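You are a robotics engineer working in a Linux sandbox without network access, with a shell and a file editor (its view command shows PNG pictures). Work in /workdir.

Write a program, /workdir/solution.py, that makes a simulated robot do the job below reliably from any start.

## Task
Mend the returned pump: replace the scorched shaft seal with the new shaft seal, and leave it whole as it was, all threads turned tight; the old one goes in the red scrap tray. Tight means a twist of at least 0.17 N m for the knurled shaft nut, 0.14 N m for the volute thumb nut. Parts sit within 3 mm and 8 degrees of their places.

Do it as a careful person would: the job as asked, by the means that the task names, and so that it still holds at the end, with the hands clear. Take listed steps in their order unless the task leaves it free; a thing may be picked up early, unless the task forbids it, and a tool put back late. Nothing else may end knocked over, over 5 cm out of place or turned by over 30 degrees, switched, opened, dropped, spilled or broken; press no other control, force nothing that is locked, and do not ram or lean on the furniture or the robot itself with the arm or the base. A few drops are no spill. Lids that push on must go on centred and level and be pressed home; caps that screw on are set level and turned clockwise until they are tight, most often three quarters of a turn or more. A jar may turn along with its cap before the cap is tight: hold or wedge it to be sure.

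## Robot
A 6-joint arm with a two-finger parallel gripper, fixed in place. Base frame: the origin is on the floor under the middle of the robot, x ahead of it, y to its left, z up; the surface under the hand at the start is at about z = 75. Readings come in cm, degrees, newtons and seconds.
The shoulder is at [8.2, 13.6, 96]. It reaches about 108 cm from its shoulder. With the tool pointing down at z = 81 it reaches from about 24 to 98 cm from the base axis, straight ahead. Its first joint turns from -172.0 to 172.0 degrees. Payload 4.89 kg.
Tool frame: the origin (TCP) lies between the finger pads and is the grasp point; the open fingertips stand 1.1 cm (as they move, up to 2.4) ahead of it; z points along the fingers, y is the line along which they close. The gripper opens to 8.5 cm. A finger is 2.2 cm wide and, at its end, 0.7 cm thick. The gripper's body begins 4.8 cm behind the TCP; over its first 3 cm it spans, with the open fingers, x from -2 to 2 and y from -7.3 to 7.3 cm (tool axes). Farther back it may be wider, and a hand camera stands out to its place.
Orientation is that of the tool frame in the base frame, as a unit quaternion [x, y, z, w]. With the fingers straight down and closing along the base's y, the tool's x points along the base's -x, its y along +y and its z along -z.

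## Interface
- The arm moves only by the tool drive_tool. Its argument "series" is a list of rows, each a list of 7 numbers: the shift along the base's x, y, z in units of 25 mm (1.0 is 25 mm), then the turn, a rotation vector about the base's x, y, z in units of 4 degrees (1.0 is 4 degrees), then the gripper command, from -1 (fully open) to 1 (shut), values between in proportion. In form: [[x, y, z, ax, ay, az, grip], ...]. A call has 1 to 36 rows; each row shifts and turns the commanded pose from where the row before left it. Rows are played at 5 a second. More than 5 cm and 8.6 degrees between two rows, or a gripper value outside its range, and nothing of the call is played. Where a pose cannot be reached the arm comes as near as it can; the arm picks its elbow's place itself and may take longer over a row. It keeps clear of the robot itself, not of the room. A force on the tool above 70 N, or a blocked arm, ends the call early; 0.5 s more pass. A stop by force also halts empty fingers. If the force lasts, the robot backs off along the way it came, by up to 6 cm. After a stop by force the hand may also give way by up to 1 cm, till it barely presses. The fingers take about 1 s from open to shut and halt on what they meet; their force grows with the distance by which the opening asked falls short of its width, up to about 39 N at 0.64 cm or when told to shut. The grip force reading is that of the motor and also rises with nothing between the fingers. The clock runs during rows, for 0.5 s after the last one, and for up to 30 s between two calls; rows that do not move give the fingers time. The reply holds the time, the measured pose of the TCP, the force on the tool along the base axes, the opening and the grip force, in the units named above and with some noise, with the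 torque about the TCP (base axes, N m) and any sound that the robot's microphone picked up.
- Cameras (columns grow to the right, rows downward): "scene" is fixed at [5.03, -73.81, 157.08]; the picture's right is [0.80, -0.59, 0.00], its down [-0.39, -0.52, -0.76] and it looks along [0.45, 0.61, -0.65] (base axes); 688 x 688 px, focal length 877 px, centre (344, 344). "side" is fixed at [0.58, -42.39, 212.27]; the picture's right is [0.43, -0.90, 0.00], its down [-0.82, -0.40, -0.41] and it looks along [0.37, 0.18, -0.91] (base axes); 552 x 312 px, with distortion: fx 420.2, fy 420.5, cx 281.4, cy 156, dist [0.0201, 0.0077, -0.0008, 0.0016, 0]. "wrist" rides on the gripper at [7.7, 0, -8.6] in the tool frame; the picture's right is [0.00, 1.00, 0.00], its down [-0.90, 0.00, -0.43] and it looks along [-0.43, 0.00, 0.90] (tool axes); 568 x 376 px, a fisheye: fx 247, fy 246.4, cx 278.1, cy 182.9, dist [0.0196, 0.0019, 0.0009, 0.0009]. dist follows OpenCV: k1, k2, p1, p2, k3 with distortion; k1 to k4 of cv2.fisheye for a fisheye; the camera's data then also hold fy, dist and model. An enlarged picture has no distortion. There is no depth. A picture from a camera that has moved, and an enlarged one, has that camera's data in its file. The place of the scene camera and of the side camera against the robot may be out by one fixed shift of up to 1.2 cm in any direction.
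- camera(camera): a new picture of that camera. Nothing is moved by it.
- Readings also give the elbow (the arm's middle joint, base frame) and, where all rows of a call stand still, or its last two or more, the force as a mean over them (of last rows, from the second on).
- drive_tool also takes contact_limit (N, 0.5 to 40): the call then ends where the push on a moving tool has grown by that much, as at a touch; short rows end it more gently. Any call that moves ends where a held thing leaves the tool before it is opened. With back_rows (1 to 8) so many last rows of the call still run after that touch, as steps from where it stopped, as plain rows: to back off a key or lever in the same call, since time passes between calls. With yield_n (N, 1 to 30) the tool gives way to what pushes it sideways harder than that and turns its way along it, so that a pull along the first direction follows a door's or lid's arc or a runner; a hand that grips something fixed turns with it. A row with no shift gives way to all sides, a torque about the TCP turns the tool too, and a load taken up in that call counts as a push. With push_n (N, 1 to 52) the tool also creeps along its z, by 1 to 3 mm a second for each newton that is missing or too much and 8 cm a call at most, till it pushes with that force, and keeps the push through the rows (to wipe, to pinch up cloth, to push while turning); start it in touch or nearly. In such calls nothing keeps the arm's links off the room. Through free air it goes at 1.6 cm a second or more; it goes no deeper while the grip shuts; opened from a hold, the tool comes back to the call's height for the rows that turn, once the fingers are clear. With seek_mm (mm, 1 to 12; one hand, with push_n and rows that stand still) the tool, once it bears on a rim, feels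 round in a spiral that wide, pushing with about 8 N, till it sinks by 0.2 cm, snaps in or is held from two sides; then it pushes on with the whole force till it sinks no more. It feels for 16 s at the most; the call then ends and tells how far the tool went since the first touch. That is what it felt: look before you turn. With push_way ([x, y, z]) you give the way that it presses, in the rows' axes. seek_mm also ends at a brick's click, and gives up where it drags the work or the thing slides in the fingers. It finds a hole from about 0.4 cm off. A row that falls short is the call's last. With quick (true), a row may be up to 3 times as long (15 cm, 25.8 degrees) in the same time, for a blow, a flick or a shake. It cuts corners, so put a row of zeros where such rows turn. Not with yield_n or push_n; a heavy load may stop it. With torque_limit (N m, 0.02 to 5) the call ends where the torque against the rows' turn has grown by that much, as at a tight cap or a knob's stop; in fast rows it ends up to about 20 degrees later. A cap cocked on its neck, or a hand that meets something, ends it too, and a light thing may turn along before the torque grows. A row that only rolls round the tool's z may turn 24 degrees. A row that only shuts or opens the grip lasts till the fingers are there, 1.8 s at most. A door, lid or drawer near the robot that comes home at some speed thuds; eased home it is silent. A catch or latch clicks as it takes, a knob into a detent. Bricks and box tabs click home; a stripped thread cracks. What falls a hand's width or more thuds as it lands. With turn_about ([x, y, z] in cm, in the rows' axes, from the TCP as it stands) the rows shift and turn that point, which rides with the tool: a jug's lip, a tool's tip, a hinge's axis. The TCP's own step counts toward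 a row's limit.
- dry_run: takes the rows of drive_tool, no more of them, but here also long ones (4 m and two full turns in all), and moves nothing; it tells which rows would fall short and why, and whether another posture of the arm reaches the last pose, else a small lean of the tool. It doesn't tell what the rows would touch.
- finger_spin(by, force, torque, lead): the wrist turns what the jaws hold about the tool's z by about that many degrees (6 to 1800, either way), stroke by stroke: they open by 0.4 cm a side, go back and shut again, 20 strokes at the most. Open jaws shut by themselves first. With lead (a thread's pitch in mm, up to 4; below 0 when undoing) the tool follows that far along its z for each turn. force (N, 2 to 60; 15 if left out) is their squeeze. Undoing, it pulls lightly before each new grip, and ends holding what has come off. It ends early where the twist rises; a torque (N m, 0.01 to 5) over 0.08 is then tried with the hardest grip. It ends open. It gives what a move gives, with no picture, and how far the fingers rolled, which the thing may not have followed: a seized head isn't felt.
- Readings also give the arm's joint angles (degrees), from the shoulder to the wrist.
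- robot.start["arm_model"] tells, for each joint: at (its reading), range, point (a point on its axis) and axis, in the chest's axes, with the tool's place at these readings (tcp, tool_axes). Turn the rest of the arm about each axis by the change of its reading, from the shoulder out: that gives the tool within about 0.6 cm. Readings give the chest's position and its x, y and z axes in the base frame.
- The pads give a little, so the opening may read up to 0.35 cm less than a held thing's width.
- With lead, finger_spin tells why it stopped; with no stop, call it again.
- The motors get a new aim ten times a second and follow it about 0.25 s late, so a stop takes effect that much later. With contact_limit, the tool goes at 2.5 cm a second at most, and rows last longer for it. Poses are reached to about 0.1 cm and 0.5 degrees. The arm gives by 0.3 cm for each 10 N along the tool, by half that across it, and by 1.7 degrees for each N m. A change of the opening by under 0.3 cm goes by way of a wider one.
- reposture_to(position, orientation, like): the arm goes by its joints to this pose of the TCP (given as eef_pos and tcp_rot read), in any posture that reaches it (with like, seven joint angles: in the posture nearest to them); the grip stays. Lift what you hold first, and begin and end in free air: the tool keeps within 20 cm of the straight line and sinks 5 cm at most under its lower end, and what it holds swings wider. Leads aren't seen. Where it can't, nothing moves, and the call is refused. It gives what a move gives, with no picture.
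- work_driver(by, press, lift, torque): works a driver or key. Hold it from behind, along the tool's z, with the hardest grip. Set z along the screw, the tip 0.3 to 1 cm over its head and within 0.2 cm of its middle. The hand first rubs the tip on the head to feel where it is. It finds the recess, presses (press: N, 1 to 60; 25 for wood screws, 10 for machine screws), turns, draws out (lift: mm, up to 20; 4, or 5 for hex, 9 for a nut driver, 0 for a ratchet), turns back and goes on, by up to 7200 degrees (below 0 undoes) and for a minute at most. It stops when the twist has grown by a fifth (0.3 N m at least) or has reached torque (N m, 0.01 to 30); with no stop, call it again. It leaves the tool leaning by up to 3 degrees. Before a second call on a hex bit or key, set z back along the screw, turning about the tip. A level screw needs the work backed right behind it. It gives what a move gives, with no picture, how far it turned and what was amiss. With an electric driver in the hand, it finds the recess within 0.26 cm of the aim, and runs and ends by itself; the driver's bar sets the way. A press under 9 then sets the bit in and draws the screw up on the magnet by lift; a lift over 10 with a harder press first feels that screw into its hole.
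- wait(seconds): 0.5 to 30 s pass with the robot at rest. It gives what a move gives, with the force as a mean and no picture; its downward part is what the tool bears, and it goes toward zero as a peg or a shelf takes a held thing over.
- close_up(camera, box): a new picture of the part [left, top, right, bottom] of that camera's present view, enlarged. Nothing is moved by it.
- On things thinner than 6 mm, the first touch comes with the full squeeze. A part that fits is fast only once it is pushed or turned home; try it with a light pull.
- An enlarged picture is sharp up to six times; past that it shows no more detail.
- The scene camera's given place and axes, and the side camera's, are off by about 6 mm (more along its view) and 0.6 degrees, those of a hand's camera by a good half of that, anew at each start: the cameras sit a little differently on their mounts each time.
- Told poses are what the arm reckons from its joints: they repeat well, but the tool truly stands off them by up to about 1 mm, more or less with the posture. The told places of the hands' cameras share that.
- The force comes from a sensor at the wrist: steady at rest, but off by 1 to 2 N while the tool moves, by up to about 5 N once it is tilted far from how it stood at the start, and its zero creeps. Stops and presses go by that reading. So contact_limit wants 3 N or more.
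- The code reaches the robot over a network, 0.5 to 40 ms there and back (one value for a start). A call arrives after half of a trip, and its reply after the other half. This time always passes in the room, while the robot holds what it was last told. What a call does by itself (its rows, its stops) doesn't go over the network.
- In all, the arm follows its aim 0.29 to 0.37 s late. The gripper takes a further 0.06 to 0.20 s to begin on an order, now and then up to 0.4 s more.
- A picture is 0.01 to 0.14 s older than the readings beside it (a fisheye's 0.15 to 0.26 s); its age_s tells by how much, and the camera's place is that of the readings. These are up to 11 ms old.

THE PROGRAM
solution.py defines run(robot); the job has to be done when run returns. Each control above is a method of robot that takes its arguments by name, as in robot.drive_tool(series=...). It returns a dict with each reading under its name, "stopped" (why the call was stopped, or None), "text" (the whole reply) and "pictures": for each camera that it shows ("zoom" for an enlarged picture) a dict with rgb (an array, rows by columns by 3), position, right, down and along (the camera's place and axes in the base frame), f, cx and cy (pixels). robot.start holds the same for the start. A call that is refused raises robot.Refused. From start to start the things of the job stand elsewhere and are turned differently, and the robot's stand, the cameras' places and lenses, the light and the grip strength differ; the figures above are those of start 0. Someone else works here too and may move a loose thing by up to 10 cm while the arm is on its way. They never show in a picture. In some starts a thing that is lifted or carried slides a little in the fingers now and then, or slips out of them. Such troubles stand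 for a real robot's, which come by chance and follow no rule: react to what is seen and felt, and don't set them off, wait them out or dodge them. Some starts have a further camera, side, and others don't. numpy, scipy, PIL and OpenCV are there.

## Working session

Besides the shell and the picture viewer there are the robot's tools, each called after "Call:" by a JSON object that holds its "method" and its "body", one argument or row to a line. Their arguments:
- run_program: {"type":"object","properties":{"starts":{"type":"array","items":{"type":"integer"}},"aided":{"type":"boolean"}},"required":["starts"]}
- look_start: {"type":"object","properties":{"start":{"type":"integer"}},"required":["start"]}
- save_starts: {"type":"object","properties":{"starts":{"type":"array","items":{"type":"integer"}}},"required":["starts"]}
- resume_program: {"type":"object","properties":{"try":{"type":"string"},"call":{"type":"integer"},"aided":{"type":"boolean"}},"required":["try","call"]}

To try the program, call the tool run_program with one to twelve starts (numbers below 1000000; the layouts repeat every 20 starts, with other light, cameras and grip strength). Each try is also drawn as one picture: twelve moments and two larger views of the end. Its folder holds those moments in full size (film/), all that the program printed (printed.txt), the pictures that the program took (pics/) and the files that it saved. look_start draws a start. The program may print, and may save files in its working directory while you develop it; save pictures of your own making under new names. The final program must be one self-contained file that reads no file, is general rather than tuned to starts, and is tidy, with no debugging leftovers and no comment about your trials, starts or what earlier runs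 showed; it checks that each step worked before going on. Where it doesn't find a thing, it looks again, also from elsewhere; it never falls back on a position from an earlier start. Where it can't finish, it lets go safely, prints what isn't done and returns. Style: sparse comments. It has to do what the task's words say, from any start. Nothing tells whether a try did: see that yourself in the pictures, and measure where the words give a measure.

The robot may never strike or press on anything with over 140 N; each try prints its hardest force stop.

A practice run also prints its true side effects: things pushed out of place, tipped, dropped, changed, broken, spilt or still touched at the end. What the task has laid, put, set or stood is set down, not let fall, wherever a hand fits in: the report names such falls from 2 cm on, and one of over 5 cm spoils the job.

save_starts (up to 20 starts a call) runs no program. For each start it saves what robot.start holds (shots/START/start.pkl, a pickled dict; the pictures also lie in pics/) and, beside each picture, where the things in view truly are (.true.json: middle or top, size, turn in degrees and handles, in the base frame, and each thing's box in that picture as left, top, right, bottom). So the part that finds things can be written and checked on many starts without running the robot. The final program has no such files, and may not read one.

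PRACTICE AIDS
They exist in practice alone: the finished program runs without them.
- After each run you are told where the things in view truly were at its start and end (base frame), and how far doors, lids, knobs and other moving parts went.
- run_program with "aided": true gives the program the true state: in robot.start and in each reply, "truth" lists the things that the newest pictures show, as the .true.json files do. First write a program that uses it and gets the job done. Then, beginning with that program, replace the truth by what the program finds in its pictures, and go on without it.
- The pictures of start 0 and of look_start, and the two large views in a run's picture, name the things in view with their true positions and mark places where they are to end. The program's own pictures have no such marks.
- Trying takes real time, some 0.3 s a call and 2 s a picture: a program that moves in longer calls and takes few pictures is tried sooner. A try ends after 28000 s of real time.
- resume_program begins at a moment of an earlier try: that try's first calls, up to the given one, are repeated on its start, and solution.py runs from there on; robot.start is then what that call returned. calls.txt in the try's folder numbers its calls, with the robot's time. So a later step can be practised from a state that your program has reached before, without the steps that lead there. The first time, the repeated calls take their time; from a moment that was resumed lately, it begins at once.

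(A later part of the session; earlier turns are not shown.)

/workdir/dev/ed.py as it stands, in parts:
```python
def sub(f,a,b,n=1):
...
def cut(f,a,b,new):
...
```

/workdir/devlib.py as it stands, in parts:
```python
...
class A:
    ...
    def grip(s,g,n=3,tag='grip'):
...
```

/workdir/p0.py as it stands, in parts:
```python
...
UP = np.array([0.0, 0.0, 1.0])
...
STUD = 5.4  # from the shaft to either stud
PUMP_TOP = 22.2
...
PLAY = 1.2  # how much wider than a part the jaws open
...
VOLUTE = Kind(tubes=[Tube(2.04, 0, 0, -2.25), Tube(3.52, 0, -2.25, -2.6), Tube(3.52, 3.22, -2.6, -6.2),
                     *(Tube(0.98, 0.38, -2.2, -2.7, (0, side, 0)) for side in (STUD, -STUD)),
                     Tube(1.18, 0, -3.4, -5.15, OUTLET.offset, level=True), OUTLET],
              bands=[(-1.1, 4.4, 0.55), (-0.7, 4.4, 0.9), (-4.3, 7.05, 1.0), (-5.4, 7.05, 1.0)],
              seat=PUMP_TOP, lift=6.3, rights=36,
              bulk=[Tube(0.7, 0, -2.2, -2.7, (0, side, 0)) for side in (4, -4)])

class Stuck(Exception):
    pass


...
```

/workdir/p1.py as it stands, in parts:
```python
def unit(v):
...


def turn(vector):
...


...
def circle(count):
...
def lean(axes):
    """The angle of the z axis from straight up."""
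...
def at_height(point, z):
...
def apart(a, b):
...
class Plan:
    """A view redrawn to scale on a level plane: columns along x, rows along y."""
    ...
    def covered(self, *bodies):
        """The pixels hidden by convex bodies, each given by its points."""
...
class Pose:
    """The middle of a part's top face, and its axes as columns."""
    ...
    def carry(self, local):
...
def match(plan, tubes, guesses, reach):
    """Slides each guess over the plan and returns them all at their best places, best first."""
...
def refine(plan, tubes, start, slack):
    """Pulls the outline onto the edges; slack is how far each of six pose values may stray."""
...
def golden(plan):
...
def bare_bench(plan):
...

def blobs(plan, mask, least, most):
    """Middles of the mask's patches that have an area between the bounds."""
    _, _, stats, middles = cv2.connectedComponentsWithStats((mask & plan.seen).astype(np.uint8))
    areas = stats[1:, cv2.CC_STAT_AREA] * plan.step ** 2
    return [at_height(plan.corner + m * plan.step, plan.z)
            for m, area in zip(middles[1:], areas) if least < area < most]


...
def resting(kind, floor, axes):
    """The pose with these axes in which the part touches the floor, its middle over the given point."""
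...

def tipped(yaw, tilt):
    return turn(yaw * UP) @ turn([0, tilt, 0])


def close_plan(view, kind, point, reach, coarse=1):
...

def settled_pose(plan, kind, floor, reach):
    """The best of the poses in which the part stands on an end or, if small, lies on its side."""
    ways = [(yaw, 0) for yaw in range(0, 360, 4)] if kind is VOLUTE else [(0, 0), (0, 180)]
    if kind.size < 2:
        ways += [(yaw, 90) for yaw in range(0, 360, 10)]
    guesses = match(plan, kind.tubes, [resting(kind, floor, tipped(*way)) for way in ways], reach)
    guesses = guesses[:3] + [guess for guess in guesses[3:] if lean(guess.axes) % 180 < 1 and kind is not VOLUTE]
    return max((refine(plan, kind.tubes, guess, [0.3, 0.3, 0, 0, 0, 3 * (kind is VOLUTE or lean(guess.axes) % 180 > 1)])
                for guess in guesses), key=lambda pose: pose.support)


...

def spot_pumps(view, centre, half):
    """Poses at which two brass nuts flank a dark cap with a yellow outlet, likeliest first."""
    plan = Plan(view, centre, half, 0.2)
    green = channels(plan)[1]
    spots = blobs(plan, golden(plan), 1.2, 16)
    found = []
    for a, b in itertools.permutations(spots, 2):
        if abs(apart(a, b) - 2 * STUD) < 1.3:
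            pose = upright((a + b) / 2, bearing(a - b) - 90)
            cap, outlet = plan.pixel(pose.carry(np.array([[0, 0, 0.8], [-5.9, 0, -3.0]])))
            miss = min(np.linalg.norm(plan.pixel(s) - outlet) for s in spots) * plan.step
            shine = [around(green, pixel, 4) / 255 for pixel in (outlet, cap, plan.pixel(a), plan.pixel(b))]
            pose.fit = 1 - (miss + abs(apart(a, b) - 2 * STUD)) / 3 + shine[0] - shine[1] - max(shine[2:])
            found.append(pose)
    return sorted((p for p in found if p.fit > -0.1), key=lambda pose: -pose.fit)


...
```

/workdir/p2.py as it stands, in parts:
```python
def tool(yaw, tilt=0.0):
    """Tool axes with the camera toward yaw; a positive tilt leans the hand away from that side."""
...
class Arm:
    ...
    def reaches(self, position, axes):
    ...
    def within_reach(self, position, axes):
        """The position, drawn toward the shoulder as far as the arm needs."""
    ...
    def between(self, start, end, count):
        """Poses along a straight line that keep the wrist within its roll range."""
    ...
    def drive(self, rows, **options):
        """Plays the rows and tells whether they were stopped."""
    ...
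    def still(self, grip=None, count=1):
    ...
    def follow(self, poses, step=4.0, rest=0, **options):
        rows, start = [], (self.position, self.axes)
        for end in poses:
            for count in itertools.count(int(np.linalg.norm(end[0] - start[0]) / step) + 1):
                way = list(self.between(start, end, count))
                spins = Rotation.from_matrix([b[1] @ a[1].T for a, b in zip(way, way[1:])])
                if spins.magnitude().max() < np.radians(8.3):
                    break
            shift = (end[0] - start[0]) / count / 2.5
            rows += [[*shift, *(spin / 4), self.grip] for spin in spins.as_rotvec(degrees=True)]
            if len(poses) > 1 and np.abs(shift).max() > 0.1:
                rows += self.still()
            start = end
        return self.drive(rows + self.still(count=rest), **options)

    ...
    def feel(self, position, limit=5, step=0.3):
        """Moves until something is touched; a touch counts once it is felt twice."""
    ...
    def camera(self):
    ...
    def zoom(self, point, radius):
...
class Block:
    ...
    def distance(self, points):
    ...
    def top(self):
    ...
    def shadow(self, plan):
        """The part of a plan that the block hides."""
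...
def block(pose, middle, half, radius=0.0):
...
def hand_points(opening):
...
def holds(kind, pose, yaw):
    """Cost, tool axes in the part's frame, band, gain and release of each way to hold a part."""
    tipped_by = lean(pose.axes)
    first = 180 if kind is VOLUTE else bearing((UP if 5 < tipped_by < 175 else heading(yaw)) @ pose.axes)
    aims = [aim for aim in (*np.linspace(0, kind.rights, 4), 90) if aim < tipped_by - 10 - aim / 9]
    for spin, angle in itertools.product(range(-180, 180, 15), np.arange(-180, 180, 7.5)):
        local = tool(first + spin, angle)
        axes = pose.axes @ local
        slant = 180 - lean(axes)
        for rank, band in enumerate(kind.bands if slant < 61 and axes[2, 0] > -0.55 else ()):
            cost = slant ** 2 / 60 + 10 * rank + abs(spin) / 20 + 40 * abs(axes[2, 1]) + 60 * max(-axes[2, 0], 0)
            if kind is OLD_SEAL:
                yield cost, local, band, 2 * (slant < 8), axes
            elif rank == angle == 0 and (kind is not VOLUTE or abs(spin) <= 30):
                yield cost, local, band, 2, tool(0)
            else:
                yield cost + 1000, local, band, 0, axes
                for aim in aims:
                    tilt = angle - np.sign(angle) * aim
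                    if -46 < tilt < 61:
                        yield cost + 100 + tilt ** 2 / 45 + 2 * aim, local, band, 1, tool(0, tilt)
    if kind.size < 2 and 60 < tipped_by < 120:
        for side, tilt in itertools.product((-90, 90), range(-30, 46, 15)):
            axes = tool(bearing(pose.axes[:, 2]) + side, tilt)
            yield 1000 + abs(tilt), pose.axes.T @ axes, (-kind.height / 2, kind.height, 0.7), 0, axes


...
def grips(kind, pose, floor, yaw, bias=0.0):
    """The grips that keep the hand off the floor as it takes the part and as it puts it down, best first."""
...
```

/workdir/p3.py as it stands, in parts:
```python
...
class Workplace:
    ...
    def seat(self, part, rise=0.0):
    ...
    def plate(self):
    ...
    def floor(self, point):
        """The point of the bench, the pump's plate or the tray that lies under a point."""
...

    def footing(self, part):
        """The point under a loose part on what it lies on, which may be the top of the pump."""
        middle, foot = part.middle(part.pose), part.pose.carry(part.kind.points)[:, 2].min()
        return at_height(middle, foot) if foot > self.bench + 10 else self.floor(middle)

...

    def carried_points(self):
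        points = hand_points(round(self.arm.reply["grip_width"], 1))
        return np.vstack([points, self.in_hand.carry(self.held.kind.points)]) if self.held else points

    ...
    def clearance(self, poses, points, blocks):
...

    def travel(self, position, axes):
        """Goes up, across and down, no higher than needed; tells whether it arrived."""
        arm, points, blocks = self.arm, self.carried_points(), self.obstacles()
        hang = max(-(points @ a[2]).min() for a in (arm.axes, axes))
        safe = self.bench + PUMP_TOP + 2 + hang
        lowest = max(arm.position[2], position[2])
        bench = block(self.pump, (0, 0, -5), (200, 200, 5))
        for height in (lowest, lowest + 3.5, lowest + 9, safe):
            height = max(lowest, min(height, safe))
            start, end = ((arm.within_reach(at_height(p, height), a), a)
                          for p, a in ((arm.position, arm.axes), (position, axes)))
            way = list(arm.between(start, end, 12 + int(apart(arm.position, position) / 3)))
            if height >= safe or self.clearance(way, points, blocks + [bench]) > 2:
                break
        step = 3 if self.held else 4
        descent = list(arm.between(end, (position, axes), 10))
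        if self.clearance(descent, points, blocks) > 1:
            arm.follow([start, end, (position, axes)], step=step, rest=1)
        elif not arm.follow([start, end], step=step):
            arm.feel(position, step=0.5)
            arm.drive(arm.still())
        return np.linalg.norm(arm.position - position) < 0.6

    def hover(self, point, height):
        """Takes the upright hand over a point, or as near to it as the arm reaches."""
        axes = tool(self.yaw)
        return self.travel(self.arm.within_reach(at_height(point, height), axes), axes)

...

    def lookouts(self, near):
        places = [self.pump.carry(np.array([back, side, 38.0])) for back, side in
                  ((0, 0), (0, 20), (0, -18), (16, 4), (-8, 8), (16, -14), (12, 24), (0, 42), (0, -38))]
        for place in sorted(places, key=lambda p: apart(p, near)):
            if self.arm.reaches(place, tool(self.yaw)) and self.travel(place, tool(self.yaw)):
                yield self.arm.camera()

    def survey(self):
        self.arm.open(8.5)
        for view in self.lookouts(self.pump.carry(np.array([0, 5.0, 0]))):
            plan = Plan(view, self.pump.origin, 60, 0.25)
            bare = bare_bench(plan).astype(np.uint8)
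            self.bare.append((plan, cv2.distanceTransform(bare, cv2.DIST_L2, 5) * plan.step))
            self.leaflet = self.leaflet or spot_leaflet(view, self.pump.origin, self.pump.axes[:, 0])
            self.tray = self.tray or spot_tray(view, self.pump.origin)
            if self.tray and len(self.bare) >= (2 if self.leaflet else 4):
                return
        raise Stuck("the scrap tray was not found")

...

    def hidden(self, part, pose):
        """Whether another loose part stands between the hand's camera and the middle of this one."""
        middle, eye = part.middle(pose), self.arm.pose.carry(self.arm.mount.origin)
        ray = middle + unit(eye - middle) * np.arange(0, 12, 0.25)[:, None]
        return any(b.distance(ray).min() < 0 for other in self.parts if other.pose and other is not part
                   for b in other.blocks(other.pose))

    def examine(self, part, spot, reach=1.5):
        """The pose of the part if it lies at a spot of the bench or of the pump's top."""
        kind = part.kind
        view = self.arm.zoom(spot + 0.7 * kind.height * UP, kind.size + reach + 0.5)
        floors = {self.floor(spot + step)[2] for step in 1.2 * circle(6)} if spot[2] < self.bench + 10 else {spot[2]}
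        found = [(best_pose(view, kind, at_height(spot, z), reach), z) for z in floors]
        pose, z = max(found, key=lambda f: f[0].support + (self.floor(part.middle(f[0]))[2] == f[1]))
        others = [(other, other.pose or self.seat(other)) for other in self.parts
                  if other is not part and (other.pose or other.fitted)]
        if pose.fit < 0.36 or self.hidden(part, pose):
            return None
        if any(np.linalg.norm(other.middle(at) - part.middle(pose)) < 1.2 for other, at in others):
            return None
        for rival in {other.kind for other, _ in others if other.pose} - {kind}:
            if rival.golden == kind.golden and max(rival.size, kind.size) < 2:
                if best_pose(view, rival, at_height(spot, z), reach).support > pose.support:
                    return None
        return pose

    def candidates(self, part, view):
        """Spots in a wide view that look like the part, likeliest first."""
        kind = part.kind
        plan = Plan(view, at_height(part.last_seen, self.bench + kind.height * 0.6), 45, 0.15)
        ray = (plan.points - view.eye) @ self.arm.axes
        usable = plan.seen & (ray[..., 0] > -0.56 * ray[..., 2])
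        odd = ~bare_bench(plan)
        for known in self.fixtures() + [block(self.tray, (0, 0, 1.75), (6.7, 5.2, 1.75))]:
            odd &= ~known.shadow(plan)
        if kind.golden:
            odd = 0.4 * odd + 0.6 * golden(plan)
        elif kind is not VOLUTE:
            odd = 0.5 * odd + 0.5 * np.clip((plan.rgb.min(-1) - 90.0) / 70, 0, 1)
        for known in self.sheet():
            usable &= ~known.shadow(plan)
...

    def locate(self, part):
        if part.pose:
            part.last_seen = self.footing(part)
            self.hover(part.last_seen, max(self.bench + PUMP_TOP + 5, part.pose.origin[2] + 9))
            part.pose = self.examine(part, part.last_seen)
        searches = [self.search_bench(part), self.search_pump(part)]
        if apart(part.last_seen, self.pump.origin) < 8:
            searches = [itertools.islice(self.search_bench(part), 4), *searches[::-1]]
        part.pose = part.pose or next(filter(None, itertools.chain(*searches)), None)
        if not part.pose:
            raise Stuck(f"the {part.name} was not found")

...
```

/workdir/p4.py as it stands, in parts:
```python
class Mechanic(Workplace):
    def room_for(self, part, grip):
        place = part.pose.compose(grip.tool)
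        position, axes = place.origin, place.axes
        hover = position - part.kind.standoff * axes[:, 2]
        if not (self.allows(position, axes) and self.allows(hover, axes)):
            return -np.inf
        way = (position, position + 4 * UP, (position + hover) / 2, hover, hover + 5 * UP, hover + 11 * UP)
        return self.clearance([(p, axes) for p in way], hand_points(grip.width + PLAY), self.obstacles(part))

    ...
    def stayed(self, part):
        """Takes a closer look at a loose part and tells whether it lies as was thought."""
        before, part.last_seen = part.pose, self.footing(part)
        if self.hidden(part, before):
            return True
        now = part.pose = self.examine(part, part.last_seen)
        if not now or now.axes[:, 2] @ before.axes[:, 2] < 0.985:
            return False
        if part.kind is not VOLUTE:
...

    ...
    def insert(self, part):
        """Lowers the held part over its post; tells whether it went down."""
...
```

View /workdir/dev/t.png

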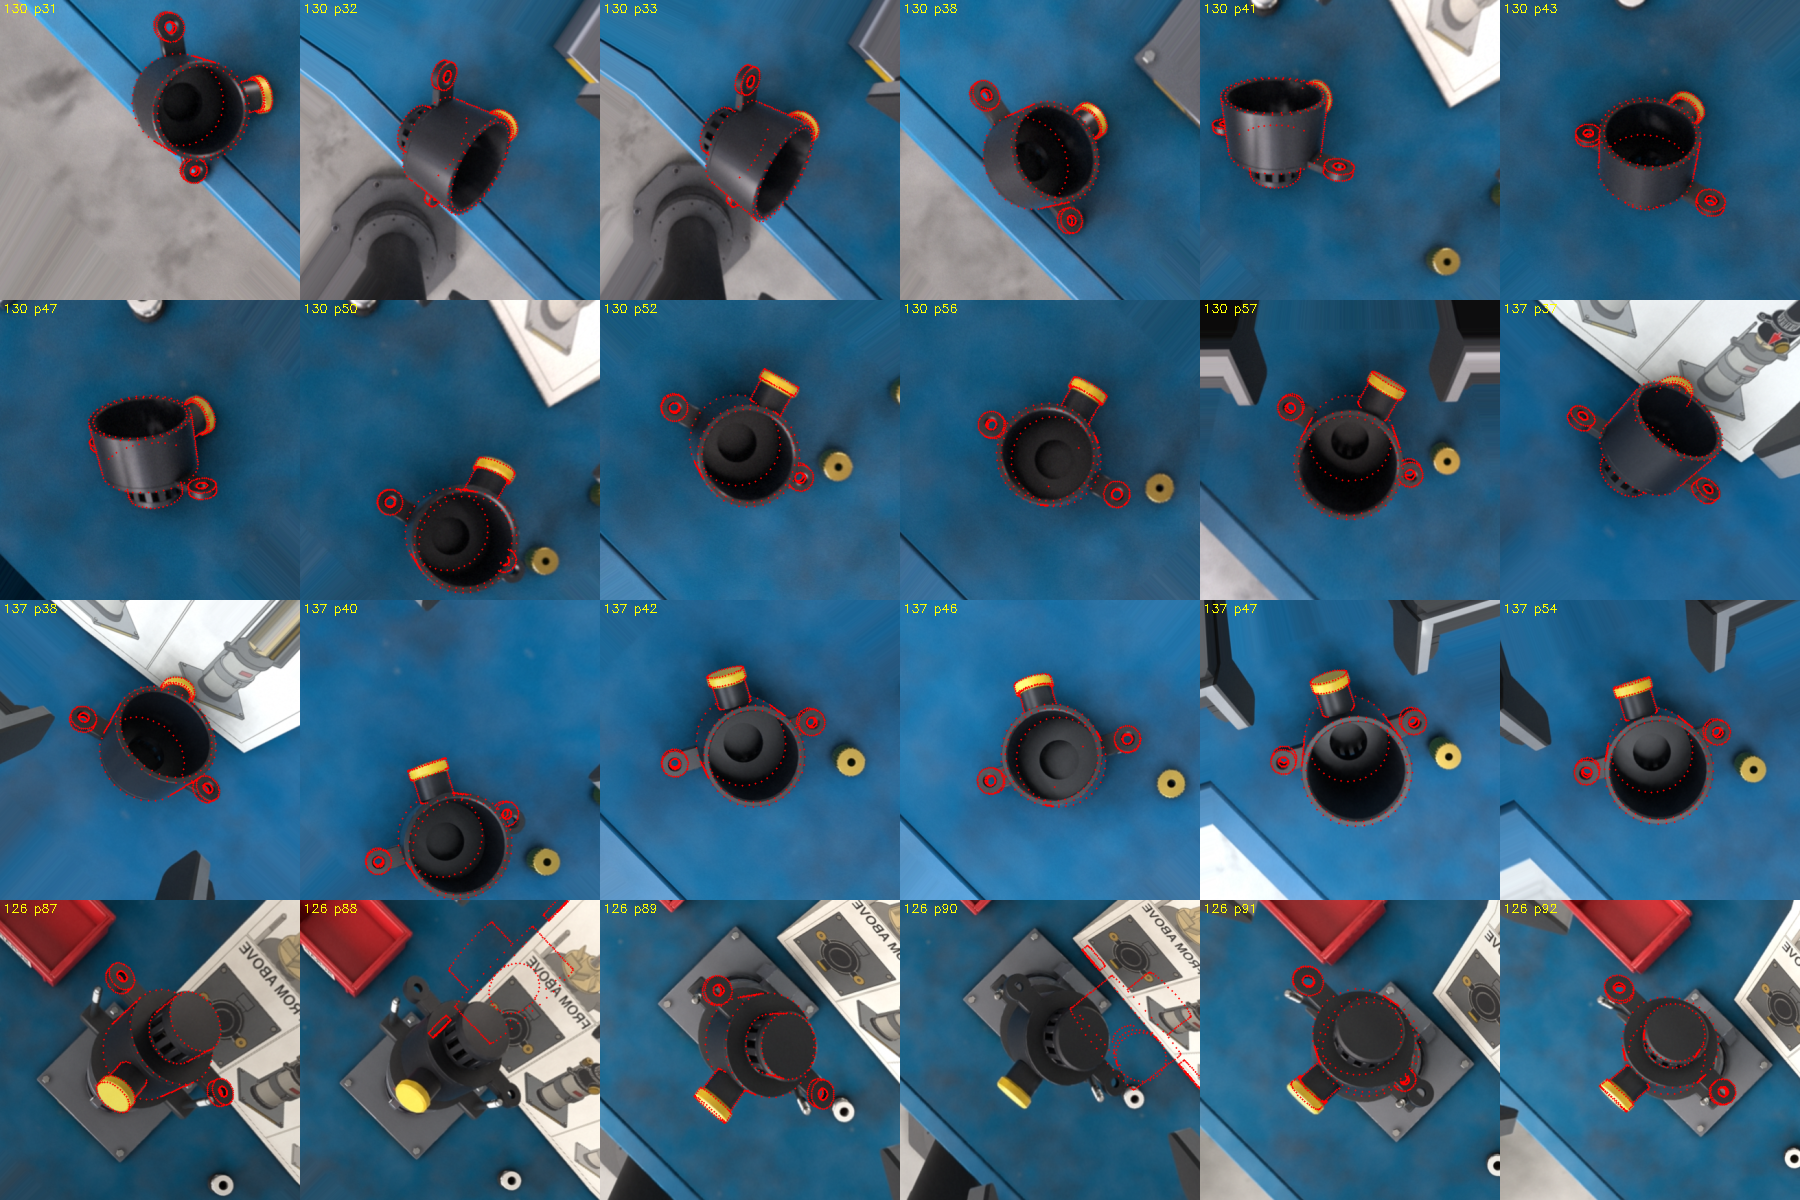

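```bash
cd /workdir && cat > dev/e7.py <<'E'
import sys; sys.path.insert(0,'dev')
from ed import *
sub('p0.py','''

class Stuck''','''VOLUTE_RESTS = [(180, 0), (145, 180), (90, 0)] + [  # lean, and turn about its own axis, when tumbled
    (tilt, spin * side) for tilt, spin in ((134, 144), (123, 28), (90, 28), (61, 124)) for side in (1, -1)]


class Stuck''')
sub('p1.py','''def tipped(yaw, tilt):
    return turn(yaw * UP) @ turn([0, tilt, 0])
''','''def tipped(yaw, tilt, spin=0):
    return Rotation.from_euler("ZYZ", [yaw, tilt, spin], degrees=True).as_matrix()
''')
sub('p1.py','''def blobs(''','''def dark(plan):
    return (plan.rgb.min(-1) < 95) & ~bare_bench(plan)


def bench_area(plan):
    """The bench and all that stands on it."""
    bare = cv2.erode(bare_bench(plan).astype(np.uint8), np.ones((7, 7), np.uint8))
    _, labels, stats, _ = cv2.connectedComponentsWithStats(bare)
    wide = (bare > 0) & (stats[labels, cv2.CC_STAT_AREA] * plan.step ** 2 > 40)
    return plan.covered(plan.points[wide]) if wide.any() else wide


def blobs(''')
cut('p1.py','def settled_pose(','def spot_pumps','''def settled_poses(plan, kind, floor, reach):
    """The best poses in which the part stands on an end or, if small, lies on its side."""
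    ways = [(yaw, 0) for yaw in range(0, 360, 4)] if kind is VOLUTE else [(0, 0), (0, 180)]
    if kind.size < 2:
        ways += [(yaw, 90) for yaw in range(0, 360, 10)]
    guesses = match(plan, kind.tubes, [resting(kind, floor, tipped(*way)) for way in ways], reach)
    guesses = guesses[:3] + [guess for guess in guesses[3:] if lean(guess.axes) % 180 < 1 and kind is not VOLUTE]
    return [refine(plan, kind.tubes, guess, [0.3, 0.3, 0, 0, 0, 3 * (kind is VOLUTE or lean(guess.axes) % 180 > 1)])
            for guess in guesses]


def leans(step):
    return [(yaw, tilt) for tilt in range(0, 181, step)
            for yaw in np.linspace(0, 360, int(360 / step * np.sin(np.radians(tilt))) + 1, endpoint=False)]


def volute_shapes(plan, floor, reach):
    """The poses in which the volute best covers what is dark, with its outlet on yellow."""
    span = int(reach / plan.step)
    shade, yellow = (np.pad(image.astype(np.float32), span)
                     for image in (plan.seen * (2 * dark(plan) - 1), 4 * golden(plan)))

    def placed(axes):
        guess = resting(VOLUTE, floor, axes)
        bodies = [guess.carry(tube.points) for tube in VOLUTE.tubes]
        score = sum(cv2.matchTemplate(image, plan.covered(*shape).astype(np.float32), cv2.TM_CCORR)
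                    for image, shape in ((shade, bodies), (yellow, bodies[-1:])))
        v, u = np.unravel_index(score.argmax(), score.shape)
        return Pose(guess.origin + np.array([u - span, v - span, 0]) * plan.step, axes, score.max())

    found = [placed(tipped(*way, spin)) for way in leans(20) for spin in range(0, 360, 20)]
    found = sorted(found, key=lambda pose: -pose.fit)[:12]
    for step in (8, 4):
        turns = [turn(vector) for vector in itertools.product((-step, 0, step), repeat=3)]
        found = [max((placed(change @ pose.axes) for change in turns), key=lambda p: p.fit) for pose in found]
    return found


def tumbled_poses(plan, kind, floor, reach):
    """The best poses at any lean."""
    rough, coarse = (close_plan(plan.view, kind, at_height(floor, plan.z), reach, c) for c in (2.4, 6))
    ways = [(yaw, *rest) for rest in VOLUTE_RESTS for yaw in range(0, 360, 6)] if kind is VOLUTE else leans(15)
    guesses = match(rough, kind.tubes, [resting(kind, floor, tipped(*way)) for way in ways], reach)[:10]
    guesses += volute_shapes(coarse, floor, reach) if kind is VOLUTE else []
    free = [0.3, 0.3, 0.1 * kind.size, 4, 4, 4]
    poses = [pose for guess in guesses if coloured_like(rough, kind, pose := refine(rough, kind.tubes, guess, free))]
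    return [refine(plan, kind.tubes, pose, free) for pose in sorted(poses, key=lambda pose: -pose.support)[:3]]


def coloured_like(plan, kind, pose):
    mask = plan.covered(*(pose.carry(tube.points) for tube in kind.solids))
    if not mask.any():
        return False
    return dark(plan)[mask].mean() > 0.5 if kind is VOLUTE else (golden(plan)[mask].mean() > 0.15) == kind.golden


def likely_poses(view, kind, floor, reach, doubt=0.7):
    """The poses of a loose part near a point of the floor, whose height is in some doubt; likeliest first."""
    plan = close_plan(view, kind, floor + 0.7 * kind.height * UP, reach)
    poses = [p for p in settled_poses(plan, kind, floor, reach) if p.fit > 0.36 and coloured_like(plan, kind, p)]
    if all(pose.fit < 0.5 for pose in poses):
        poses += [replace(pose, support=pose.support - 0.5) for pose in tumbled_poses(plan, kind, floor, reach)
                  if pose.fit > 0.4 and abs(pose.carry(kind.points)[:, 2].min() - floor[2]) < doubt]
    return sorted(poses, key=lambda pose: -pose.support)


def triangulate(kind, pose, view, other):
    """The pose, moved along its line of sight to where another view shows it best."""
    plan, sight = close_plan(other, kind, pose.origin, 1.5), unit(pose.origin - view.eye)
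    guesses = [Pose(pose.origin + depth * sight, pose.axes) for depth in np.arange(-2, 2, 0.08)]
    found = refine(plan, kind.tubes, match(plan, kind.tubes, guesses, 0.08)[0], [0.05, 0.05, 0.05, 2, 2, 2])
    found.fit *= coloured_like(plan, kind, found)
    found.support += pose.support
    return found


''')
# follow: pause only at corners
sub('p2.py','''            rows += [[*shift, *(spin / 4), self.grip] for spin in spins.as_rotvec(degrees=True)]
            if len(poses) > 1 and np.abs(shift).max() > 0.1:
                rows += self.still()
''','''            if rows and shift @ rows[-1][:3] < 0.55 * np.linalg.norm(shift) * np.linalg.norm(rows[-1][:3]) - 0.01:
                rows += self.still()
            rows += [[*shift, *(spin / 4), self.grip] for spin in spins.as_rotvec(degrees=True)]
''')
sub('p2.py','''    for spin, angle in itertools.product(range(-180, 180, 15), np.arange(-180, 180, 7.5)):''','''    least, most = (-53, 68) if kind is VOLUTE else (-46, 61)
    for spin, angle in itertools.product(range(-180, 180, 15), np.arange(-180, 180, 7.5)):''')
sub('p2.py','if slant < 61 and axes','if slant < most and axes')
sub('p2.py','''                    if -46 < tilt < 61:
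''','''                    outlet_up = local[0] @ tool(0, tilt)[2] < -0.85
                    if least < tilt < most and (aim < 90 or kind is not VOLUTE or outlet_up):
''')
cut('p3.py','    def travel(','    def hover(','''    def route(self, position, axes):
        """Poses that lead to above a place, no higher than needed: what is carried low can't fall far."""
        arm, points = self.arm, self.carried_points()
        blocks = self.obstacles() + [block(self.pump, (0, 0, -5), (200, 200, 5))]
        safe = self.bench + PUMP_TOP + 2 + max(-(points @ a[2]).min() for a in (arm.axes, axes))
        lowest = max(arm.position[2], position[2])
        for height in np.clip([lowest, lowest + 3.5, lowest + 9, safe], lowest, max(lowest, safe)):
            start, end = ((arm.within_reach(at_height(p, height), a), a)
                          for p, a in ((arm.position, arm.axes), (position, axes)))
            way = list(arm.between(start, end, 10 + int(apart(arm.position, position) / 4)))
            room = self.clearance(way, points, blocks)
            if room > 2:
                break
        for slope in (0.8, 1.3, 2.2) if self.held and apart(arm.position, position) > 8 else ():
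            low = [(at_height(p, min(height, *(q[2] + 4 + slope * apart(p, q) for q in (arm.position, position)))), a)
                   for p, a in way]
            if self.clearance(low, points, blocks) > min(room, 2.5) - 0.05:
                return low
        return [start, end]

    def travel(self, position, axes):
        """Goes up, across and down; tells whether it arrived."""
        arm, way, step = self.arm, self.route(position, axes), 3.3 if self.held else 4
        descent = list(arm.between(way[-1], (position, axes), 10))
        if self.clearance(descent, self.carried_points(), self.obstacles()) > 1:
            arm.follow([*way, (position, axes)], step=step, rest=2)
        elif not arm.follow(way, step=step, rest=1):
            arm.feel(position, step=0.5)
            arm.drive(arm.still())
        return np.linalg.norm(arm.position - position) < 0.6

''')
cut('p3.py','    def lookouts(','    def survey(','''    def lookouts(self, near):
        places = [self.pump.carry(np.array([back, side, 38.0])) for back, side in
                  ((0, 0), (0, 20), (0, -18), (16, 4), (-8, 8), (16, -14), (12, 24), (0, 42), (0, -38), (-4, 64))]
        for place in sorted(places, key=lambda p: apart(p, near)):
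            place = self.arm.within_reach(place, tool(self.yaw))
            if self.arm.reaches(place, tool(self.yaw)) and self.travel(place, tool(self.yaw)):
                yield self.arm.camera()

''')
cut('p3.py','    def hidden(','    def locate(','''    def hidden(self, part, pose):
        """Whether something known stands between the hand's camera and the middle of a part."""
        middle, eye = part.middle(pose), self.arm.pose.carry(self.arm.mount.origin)
        ray = np.linspace(middle, eye, 200)
        return any(b.distance(ray).min() < 0 for b in self.fixtures() + self.loose_parts(part))

    def examine(self, part, spot, reach=1.5):
        """The pose of the part if it lies near a spot."""
        kind = part.kind
        view = self.arm.zoom(spot + 0.7 * kind.height * UP, kind.size + reach + 0.5)
        floors = {spot[2]} if self.aloft(spot) else {self.floor(spot + step)[2] for step in 1.2 * circle(6)}
        found = [(pose, z) for z in floors for pose in likely_poses(view, kind, at_height(spot, z), reach)
                 if not self.hidden(part, pose)]
        if not found:
            return None
        pose, z = max(found, key=lambda f: f[0].support + (self.floor(part.middle(f[0]))[2] == f[1]))
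        for rival in {other.kind for other in self.parts if other.pose} - {kind}:
            if rival.golden == kind.golden and max(rival.size, kind.size) < 2:
                others = likely_poses(view, rival, at_height(part.middle(pose), z), 0.6)
                if others and others[0].support > pose.support:
                    return None
        return pose

    def candidates(self, part, view):
        """Spots of the bench that look like the part in a wide view, likeliest first."""
        kind = part.kind
        plan = Plan(view, at_height(view.eye, self.bench + kind.height * 0.6), 45, 0.15)
        ray = (plan.points - view.eye) @ self.arm.axes
        usable = plan.seen & (ray[..., 0] > -0.56 * ray[..., 2]) & bench_area(plan)
        for known in self.obstacles(part):
            if known.top() > self.bench + 4 or known.radius:
                usable &= ~known.shadow(plan)
        odd = ~bare_bench(plan) & ~self.plate().shadow(plan)
        odd &= ~block(self.tray, (0, 0, 1.75), (6.7, 5.2, 1.75)).shadow(plan)
        if kind.golden:
            odd = 0.4 * odd + 0.6 * golden(plan)
        elif kind is VOLUTE:
            odd = odd * dark(plan) + 2.0 * golden(plan)
        else:
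            odd = 0.5 * odd + 0.5 * np.clip((plan.rgb.min(-1) - 90.0) / 70, 0, 1)
        cue = (odd * usable).astype(np.float32)
        scale = min(kind.size, 4.5) / plan.step
        score = cv2.GaussianBlur(cue, (0, 0), 0.55 * scale) - cv2.GaussianBlur(cue, (0, 0), 1.3 * scale)
        peaks = (score == cv2.dilate(score, np.ones((int(2 * scale),) * 2, np.uint8))) & (score > 0.1)
        spots = plan.points[peaks]
        return spots[np.argsort(apart(spots, part.last_seen) / 250 - score[peaks])]

    def search_bench(self, part, views):
        for view in views:
            for spot in self.candidates(part, view)[:4]:
                yield self.examine(part, self.floor(spot), 1.0 + 0.45 * part.kind.size)

    def search_pump(self, part):
        """On top of the pump the height is unknown, so a pose has to hold in two views."""
        kind, views, found = part.kind, [], []
        for yaw in (0, 110, -110):
            above, axes = self.pump.origin + (PUMP_TOP + 7 + kind.size) * UP, tool(self.yaw + yaw)
            if self.arm.reaches(above, axes) and self.travel(above, axes):
                views.append(self.arm.zoom(self.pump.origin + 19 * UP, 7.5 + kind.size / 2))
        for view, level in itertools.product(views, (20, PUMP_TOP) if self.volute.fitted else (16, 18.5)):
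            for pose in likely_poses(view, kind, self.pump.origin + level * UP, 5.5 - kind.size / 2, 2.5)[:2]:
                found += [triangulate(kind, pose, view, other) for other in views if other is not view]
        taken = [other.middle(self.seat(other)) for other in self.parts if other.fitted]
        found = [pose for pose in found if pose.fit > 0.33 and self.aloft(pose.origin)
                 and all(np.linalg.norm(part.middle(pose) - middle) > 1 for middle in taken)]
        yield max(found, key=lambda pose: pose.support, default=None)

''')
cut('p3.py','        searches = [self.search_bench','        if not part.pose:\n            raise','''        views = self.lookouts(part.last_seen)
        first = itertools.islice(views, 2 if apart(part.last_seen, self.pump.origin) < 12 else 5)
        finds = itertools.chain(self.search_bench(part, first), self.search_pump(part), self.search_bench(part, views))
        part.pose = part.pose or next(filter(None, finds), None)
''')
cut('p3.py','    def footing(','    def carried_points(','''    def aloft(self, point):
        return point[2] > self.bench + 12

    def footing(self, part):
        """The point under a loose part on what it lies on, which may be the top of the pump."""
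        foot = at_height(part.middle(part.pose), part.pose.carry(part.kind.points)[:, 2].min())
        return foot if self.aloft(foot) else self.floor(foot)

    def fixtures(self):
        blocks = [self.plate(), block(self.pump, (0, 0, 8), (0, 0, 8), 4.0),  # motor
                  block(self.pump, (0, 0, 15.3), (0.9, 6.3, 0.7)),  # stud brackets
                  block(self.pump, (5.2, 0, 6.3), (1.1, 1.5, 6.3)),  # stand
                  block(self.pump, (-4.4, 0, 8.5), (0.9, 1.1, 1.3))]  # clamp
        blocks += [block(self.pump, (0, side, 18.7), (0, 0, 2.7), 0.45) for side in (-STUD, 0, STUD)]
        for side in (-1, 1) if self.tray else ():
            blocks += [block(self.tray, (6.2 * side, 0, 1.75), (0.35, 5, 1.75)),
                       block(self.tray, (0, 4.7 * side, 1.75), (6.5, 0.35, 1.75))]
        return blocks + [b for part in self.parts if part.fitted for b in part.blocks(self.seat(part))]

    def loose_parts(self, but):
        return [b for part in self.parts if part.pose and part is not but for b in part.blocks(part.pose)]

    def obstacles(self, but=None):
        blocks = self.fixtures() + self.loose_parts(but)
        if self.leaflet:
            slope = Pose(self.leaflet.origin, self.leaflet.axes @ turn([0, 27, 0]))
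            blocks.append(block(slope, (0.9, 0, 15), (1, 21.3, 15)))
        return blocks

''')
sub('p4.py','''        return self.clearance([(p, axes) for p in way], hand_points(grip.width + PLAY), self.obstacles(part))''','''        blocks = [b for b in self.obstacles(part) if b.top() > self.footing(part)[2] + 0.3]
        return self.clearance([(p, axes) for p in way], hand_points(grip.width + PLAY), blocks)''')
sub('p4.py','        if self.hidden(part, before):','        if self.aloft(part.last_seen) or self.hidden(part, before):')
E
python3 dev/e7.py && ./mk.sh dev/tail.py dev/stress.py; cd dev; cat > t9.py <<'E'
from lib import *
import time
fl=np.array([0,0,75.])
for t,spin in [(0,0),(26,100)]+[r for r in VOLUTE_RESTS if r[1]>=0]:
        kind=VOLUTE
        pose=resting(kind,fl,tipped(20,t,spin))
        t0=time.time(); gs=list(grips(kind,pose,75,180)); dt=time.time()-t0
        print(t,spin,[sum(x.gain==k for x in gs) for k in range(3)],f'{dt:.1f}s')
        for g in gs[:3]:
          A=pose.axes@g.tool.axes
          print(f'     gain{g.gain} w{g.width} slant{180-lean(A):.0f} camz{A[2,0]:.2f} rel{np.degrees(np.arcsin(g.release[2,0])):.0f} up',(g.release@g.tool.axes.T)[2],g.tool.origin)
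E
python3 t9.py
```

```text
1640 solution.py
0 0 [608, 0, 5] 0.1s
     gain2 w4.4 slant0 camz0.00 rel0 up [0. 0. 1.] [-0.  -0.   0.5]
     gain2 w4.4 slant0 camz0.00 rel0 up [0. 0. 1.] [-0.  -0.   0.5]
     gain2 w4.4 slant0 camz0.00 rel0 up [0. 0. 1.] [-0.  -0.   0.5]
26 100 [562, 1111, 5] 0.4s
     gain2 w4.4 slant26 camz0.15 rel0 up [0. 0. 1.] [-0.  -0.   0.5]
     gain2 w4.4 slant26 camz0.04 rel0 up [0. 0. 1.] [-0.  -0.   0.5]
     gain2 w4.4 slant26 camz-0.08 rel0 up [0. 0. 1.] [-0.  -0.   0.5]
180 0 [379, 50, 0] 0.2s
     gain1 w7.05 slant52 camz0.79 rel-38 up [-0.97  0.26 -0.  ] [-0.42  0.11 -4.64]
     gain1 w7.05 slant52 camz0.79 rel-38 up [-0.97 -0.26 -0.  ] [-0.42 -0.11 -4.64]
     gain1 w7.05 slant45 camz0.71 rel-45 up [-1.  0.  0.] [-0.39  0.   -4.69]
145 180 [400, 7, 0] 0.2s
     gain1 w4.4 slant62 camz0.89 rel-46 up [0.59 0.   0.81] [ 1.24 -0.   -0.54]
     gain1 w7.05 slant62 camz0.89 rel-46 up [0.59 0.   0.81] [ 0.55 -0.   -4.23]
     gain1 w7.05 slant62 camz0.89 rel-46 up [0.59 0.   0.81] [ 0.55 -0.   -5.33]
90 0 [137, 292, 0] 0.3s
     gain1 w4.4 slant60 camz0.87 rel-30 up [-0. -0.  1.] [-0.8   0.    0.29]
     gain1 w4.4 slant68 camz0.92 rel-22 up [ 0. -0.  1.] [-0.61  0.    0.38]
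     gain1 w4.4 slant60 camz0.87 rel-30 up [-0. -0.  1.] [-0.63  0.    0.39]
134 144 [400, 19, 0] 0.2s
     gain1 w4.4 slant67 camz0.92 rel-44 up [0.35 0.2  0.91] [ 1.    0.58 -0.22]
     gain1 w4.4 slant59 camz0.86 rel-51 up [0.35 0.2  0.91] [ 1.05  0.61 -0.38]
     gain1 w4.4 slant59 camz0.86 rel-39 up [0.51 0.29 0.81] [ 1.05  0.61 -0.38]
123 28 [241, 105, 0] 0.3s
     gain1 w4.4 slant63 camz0.89 rel-48 up [-0.18  0.1   0.98] [-1.2   0.69 -0.3 ]
     gain1 w4.4 slant63 camz0.89 rel-36 up [-0.35  0.2   0.91] [-1.2   0.69 -0.3 ]
     gain1 w4.4 slant63 camz0.89 rel-24 up [-0.51  0.29  0.81] [-1.2   0.69 -0.3 ]
90 28 [135, 296, 0] 0.3s
     gain1 w4.4 slant53 camz0.79 rel-38 up [-0. -0.  1.] [-0.85  0.49  0.17]
     gain1 w4.4 slant45 camz0.71 rel-45 up [-0.  0.  1.] [-0.98  0.57  0.03]
     gain1 w4.4 slant60 camz0.87 rel-30 up [-0.  0.  1.] [-0.69  0.4   0.29]
61 124 [460, 1595, 3] 0.6s
     gain2 w4.4 slant61 camz-0.06 rel0 up [0. 0. 1.] [-0.  -0.   0.5]
     gain2 w4.4 slant61 camz-0.28 rel0 up [0. 0. 1.] [-0.  -0.   0.5]
     gain2 w4.4 slant61 camz-0.49 rel0 up [0. 0. 1.] [-0.  -0.   0.5]
```

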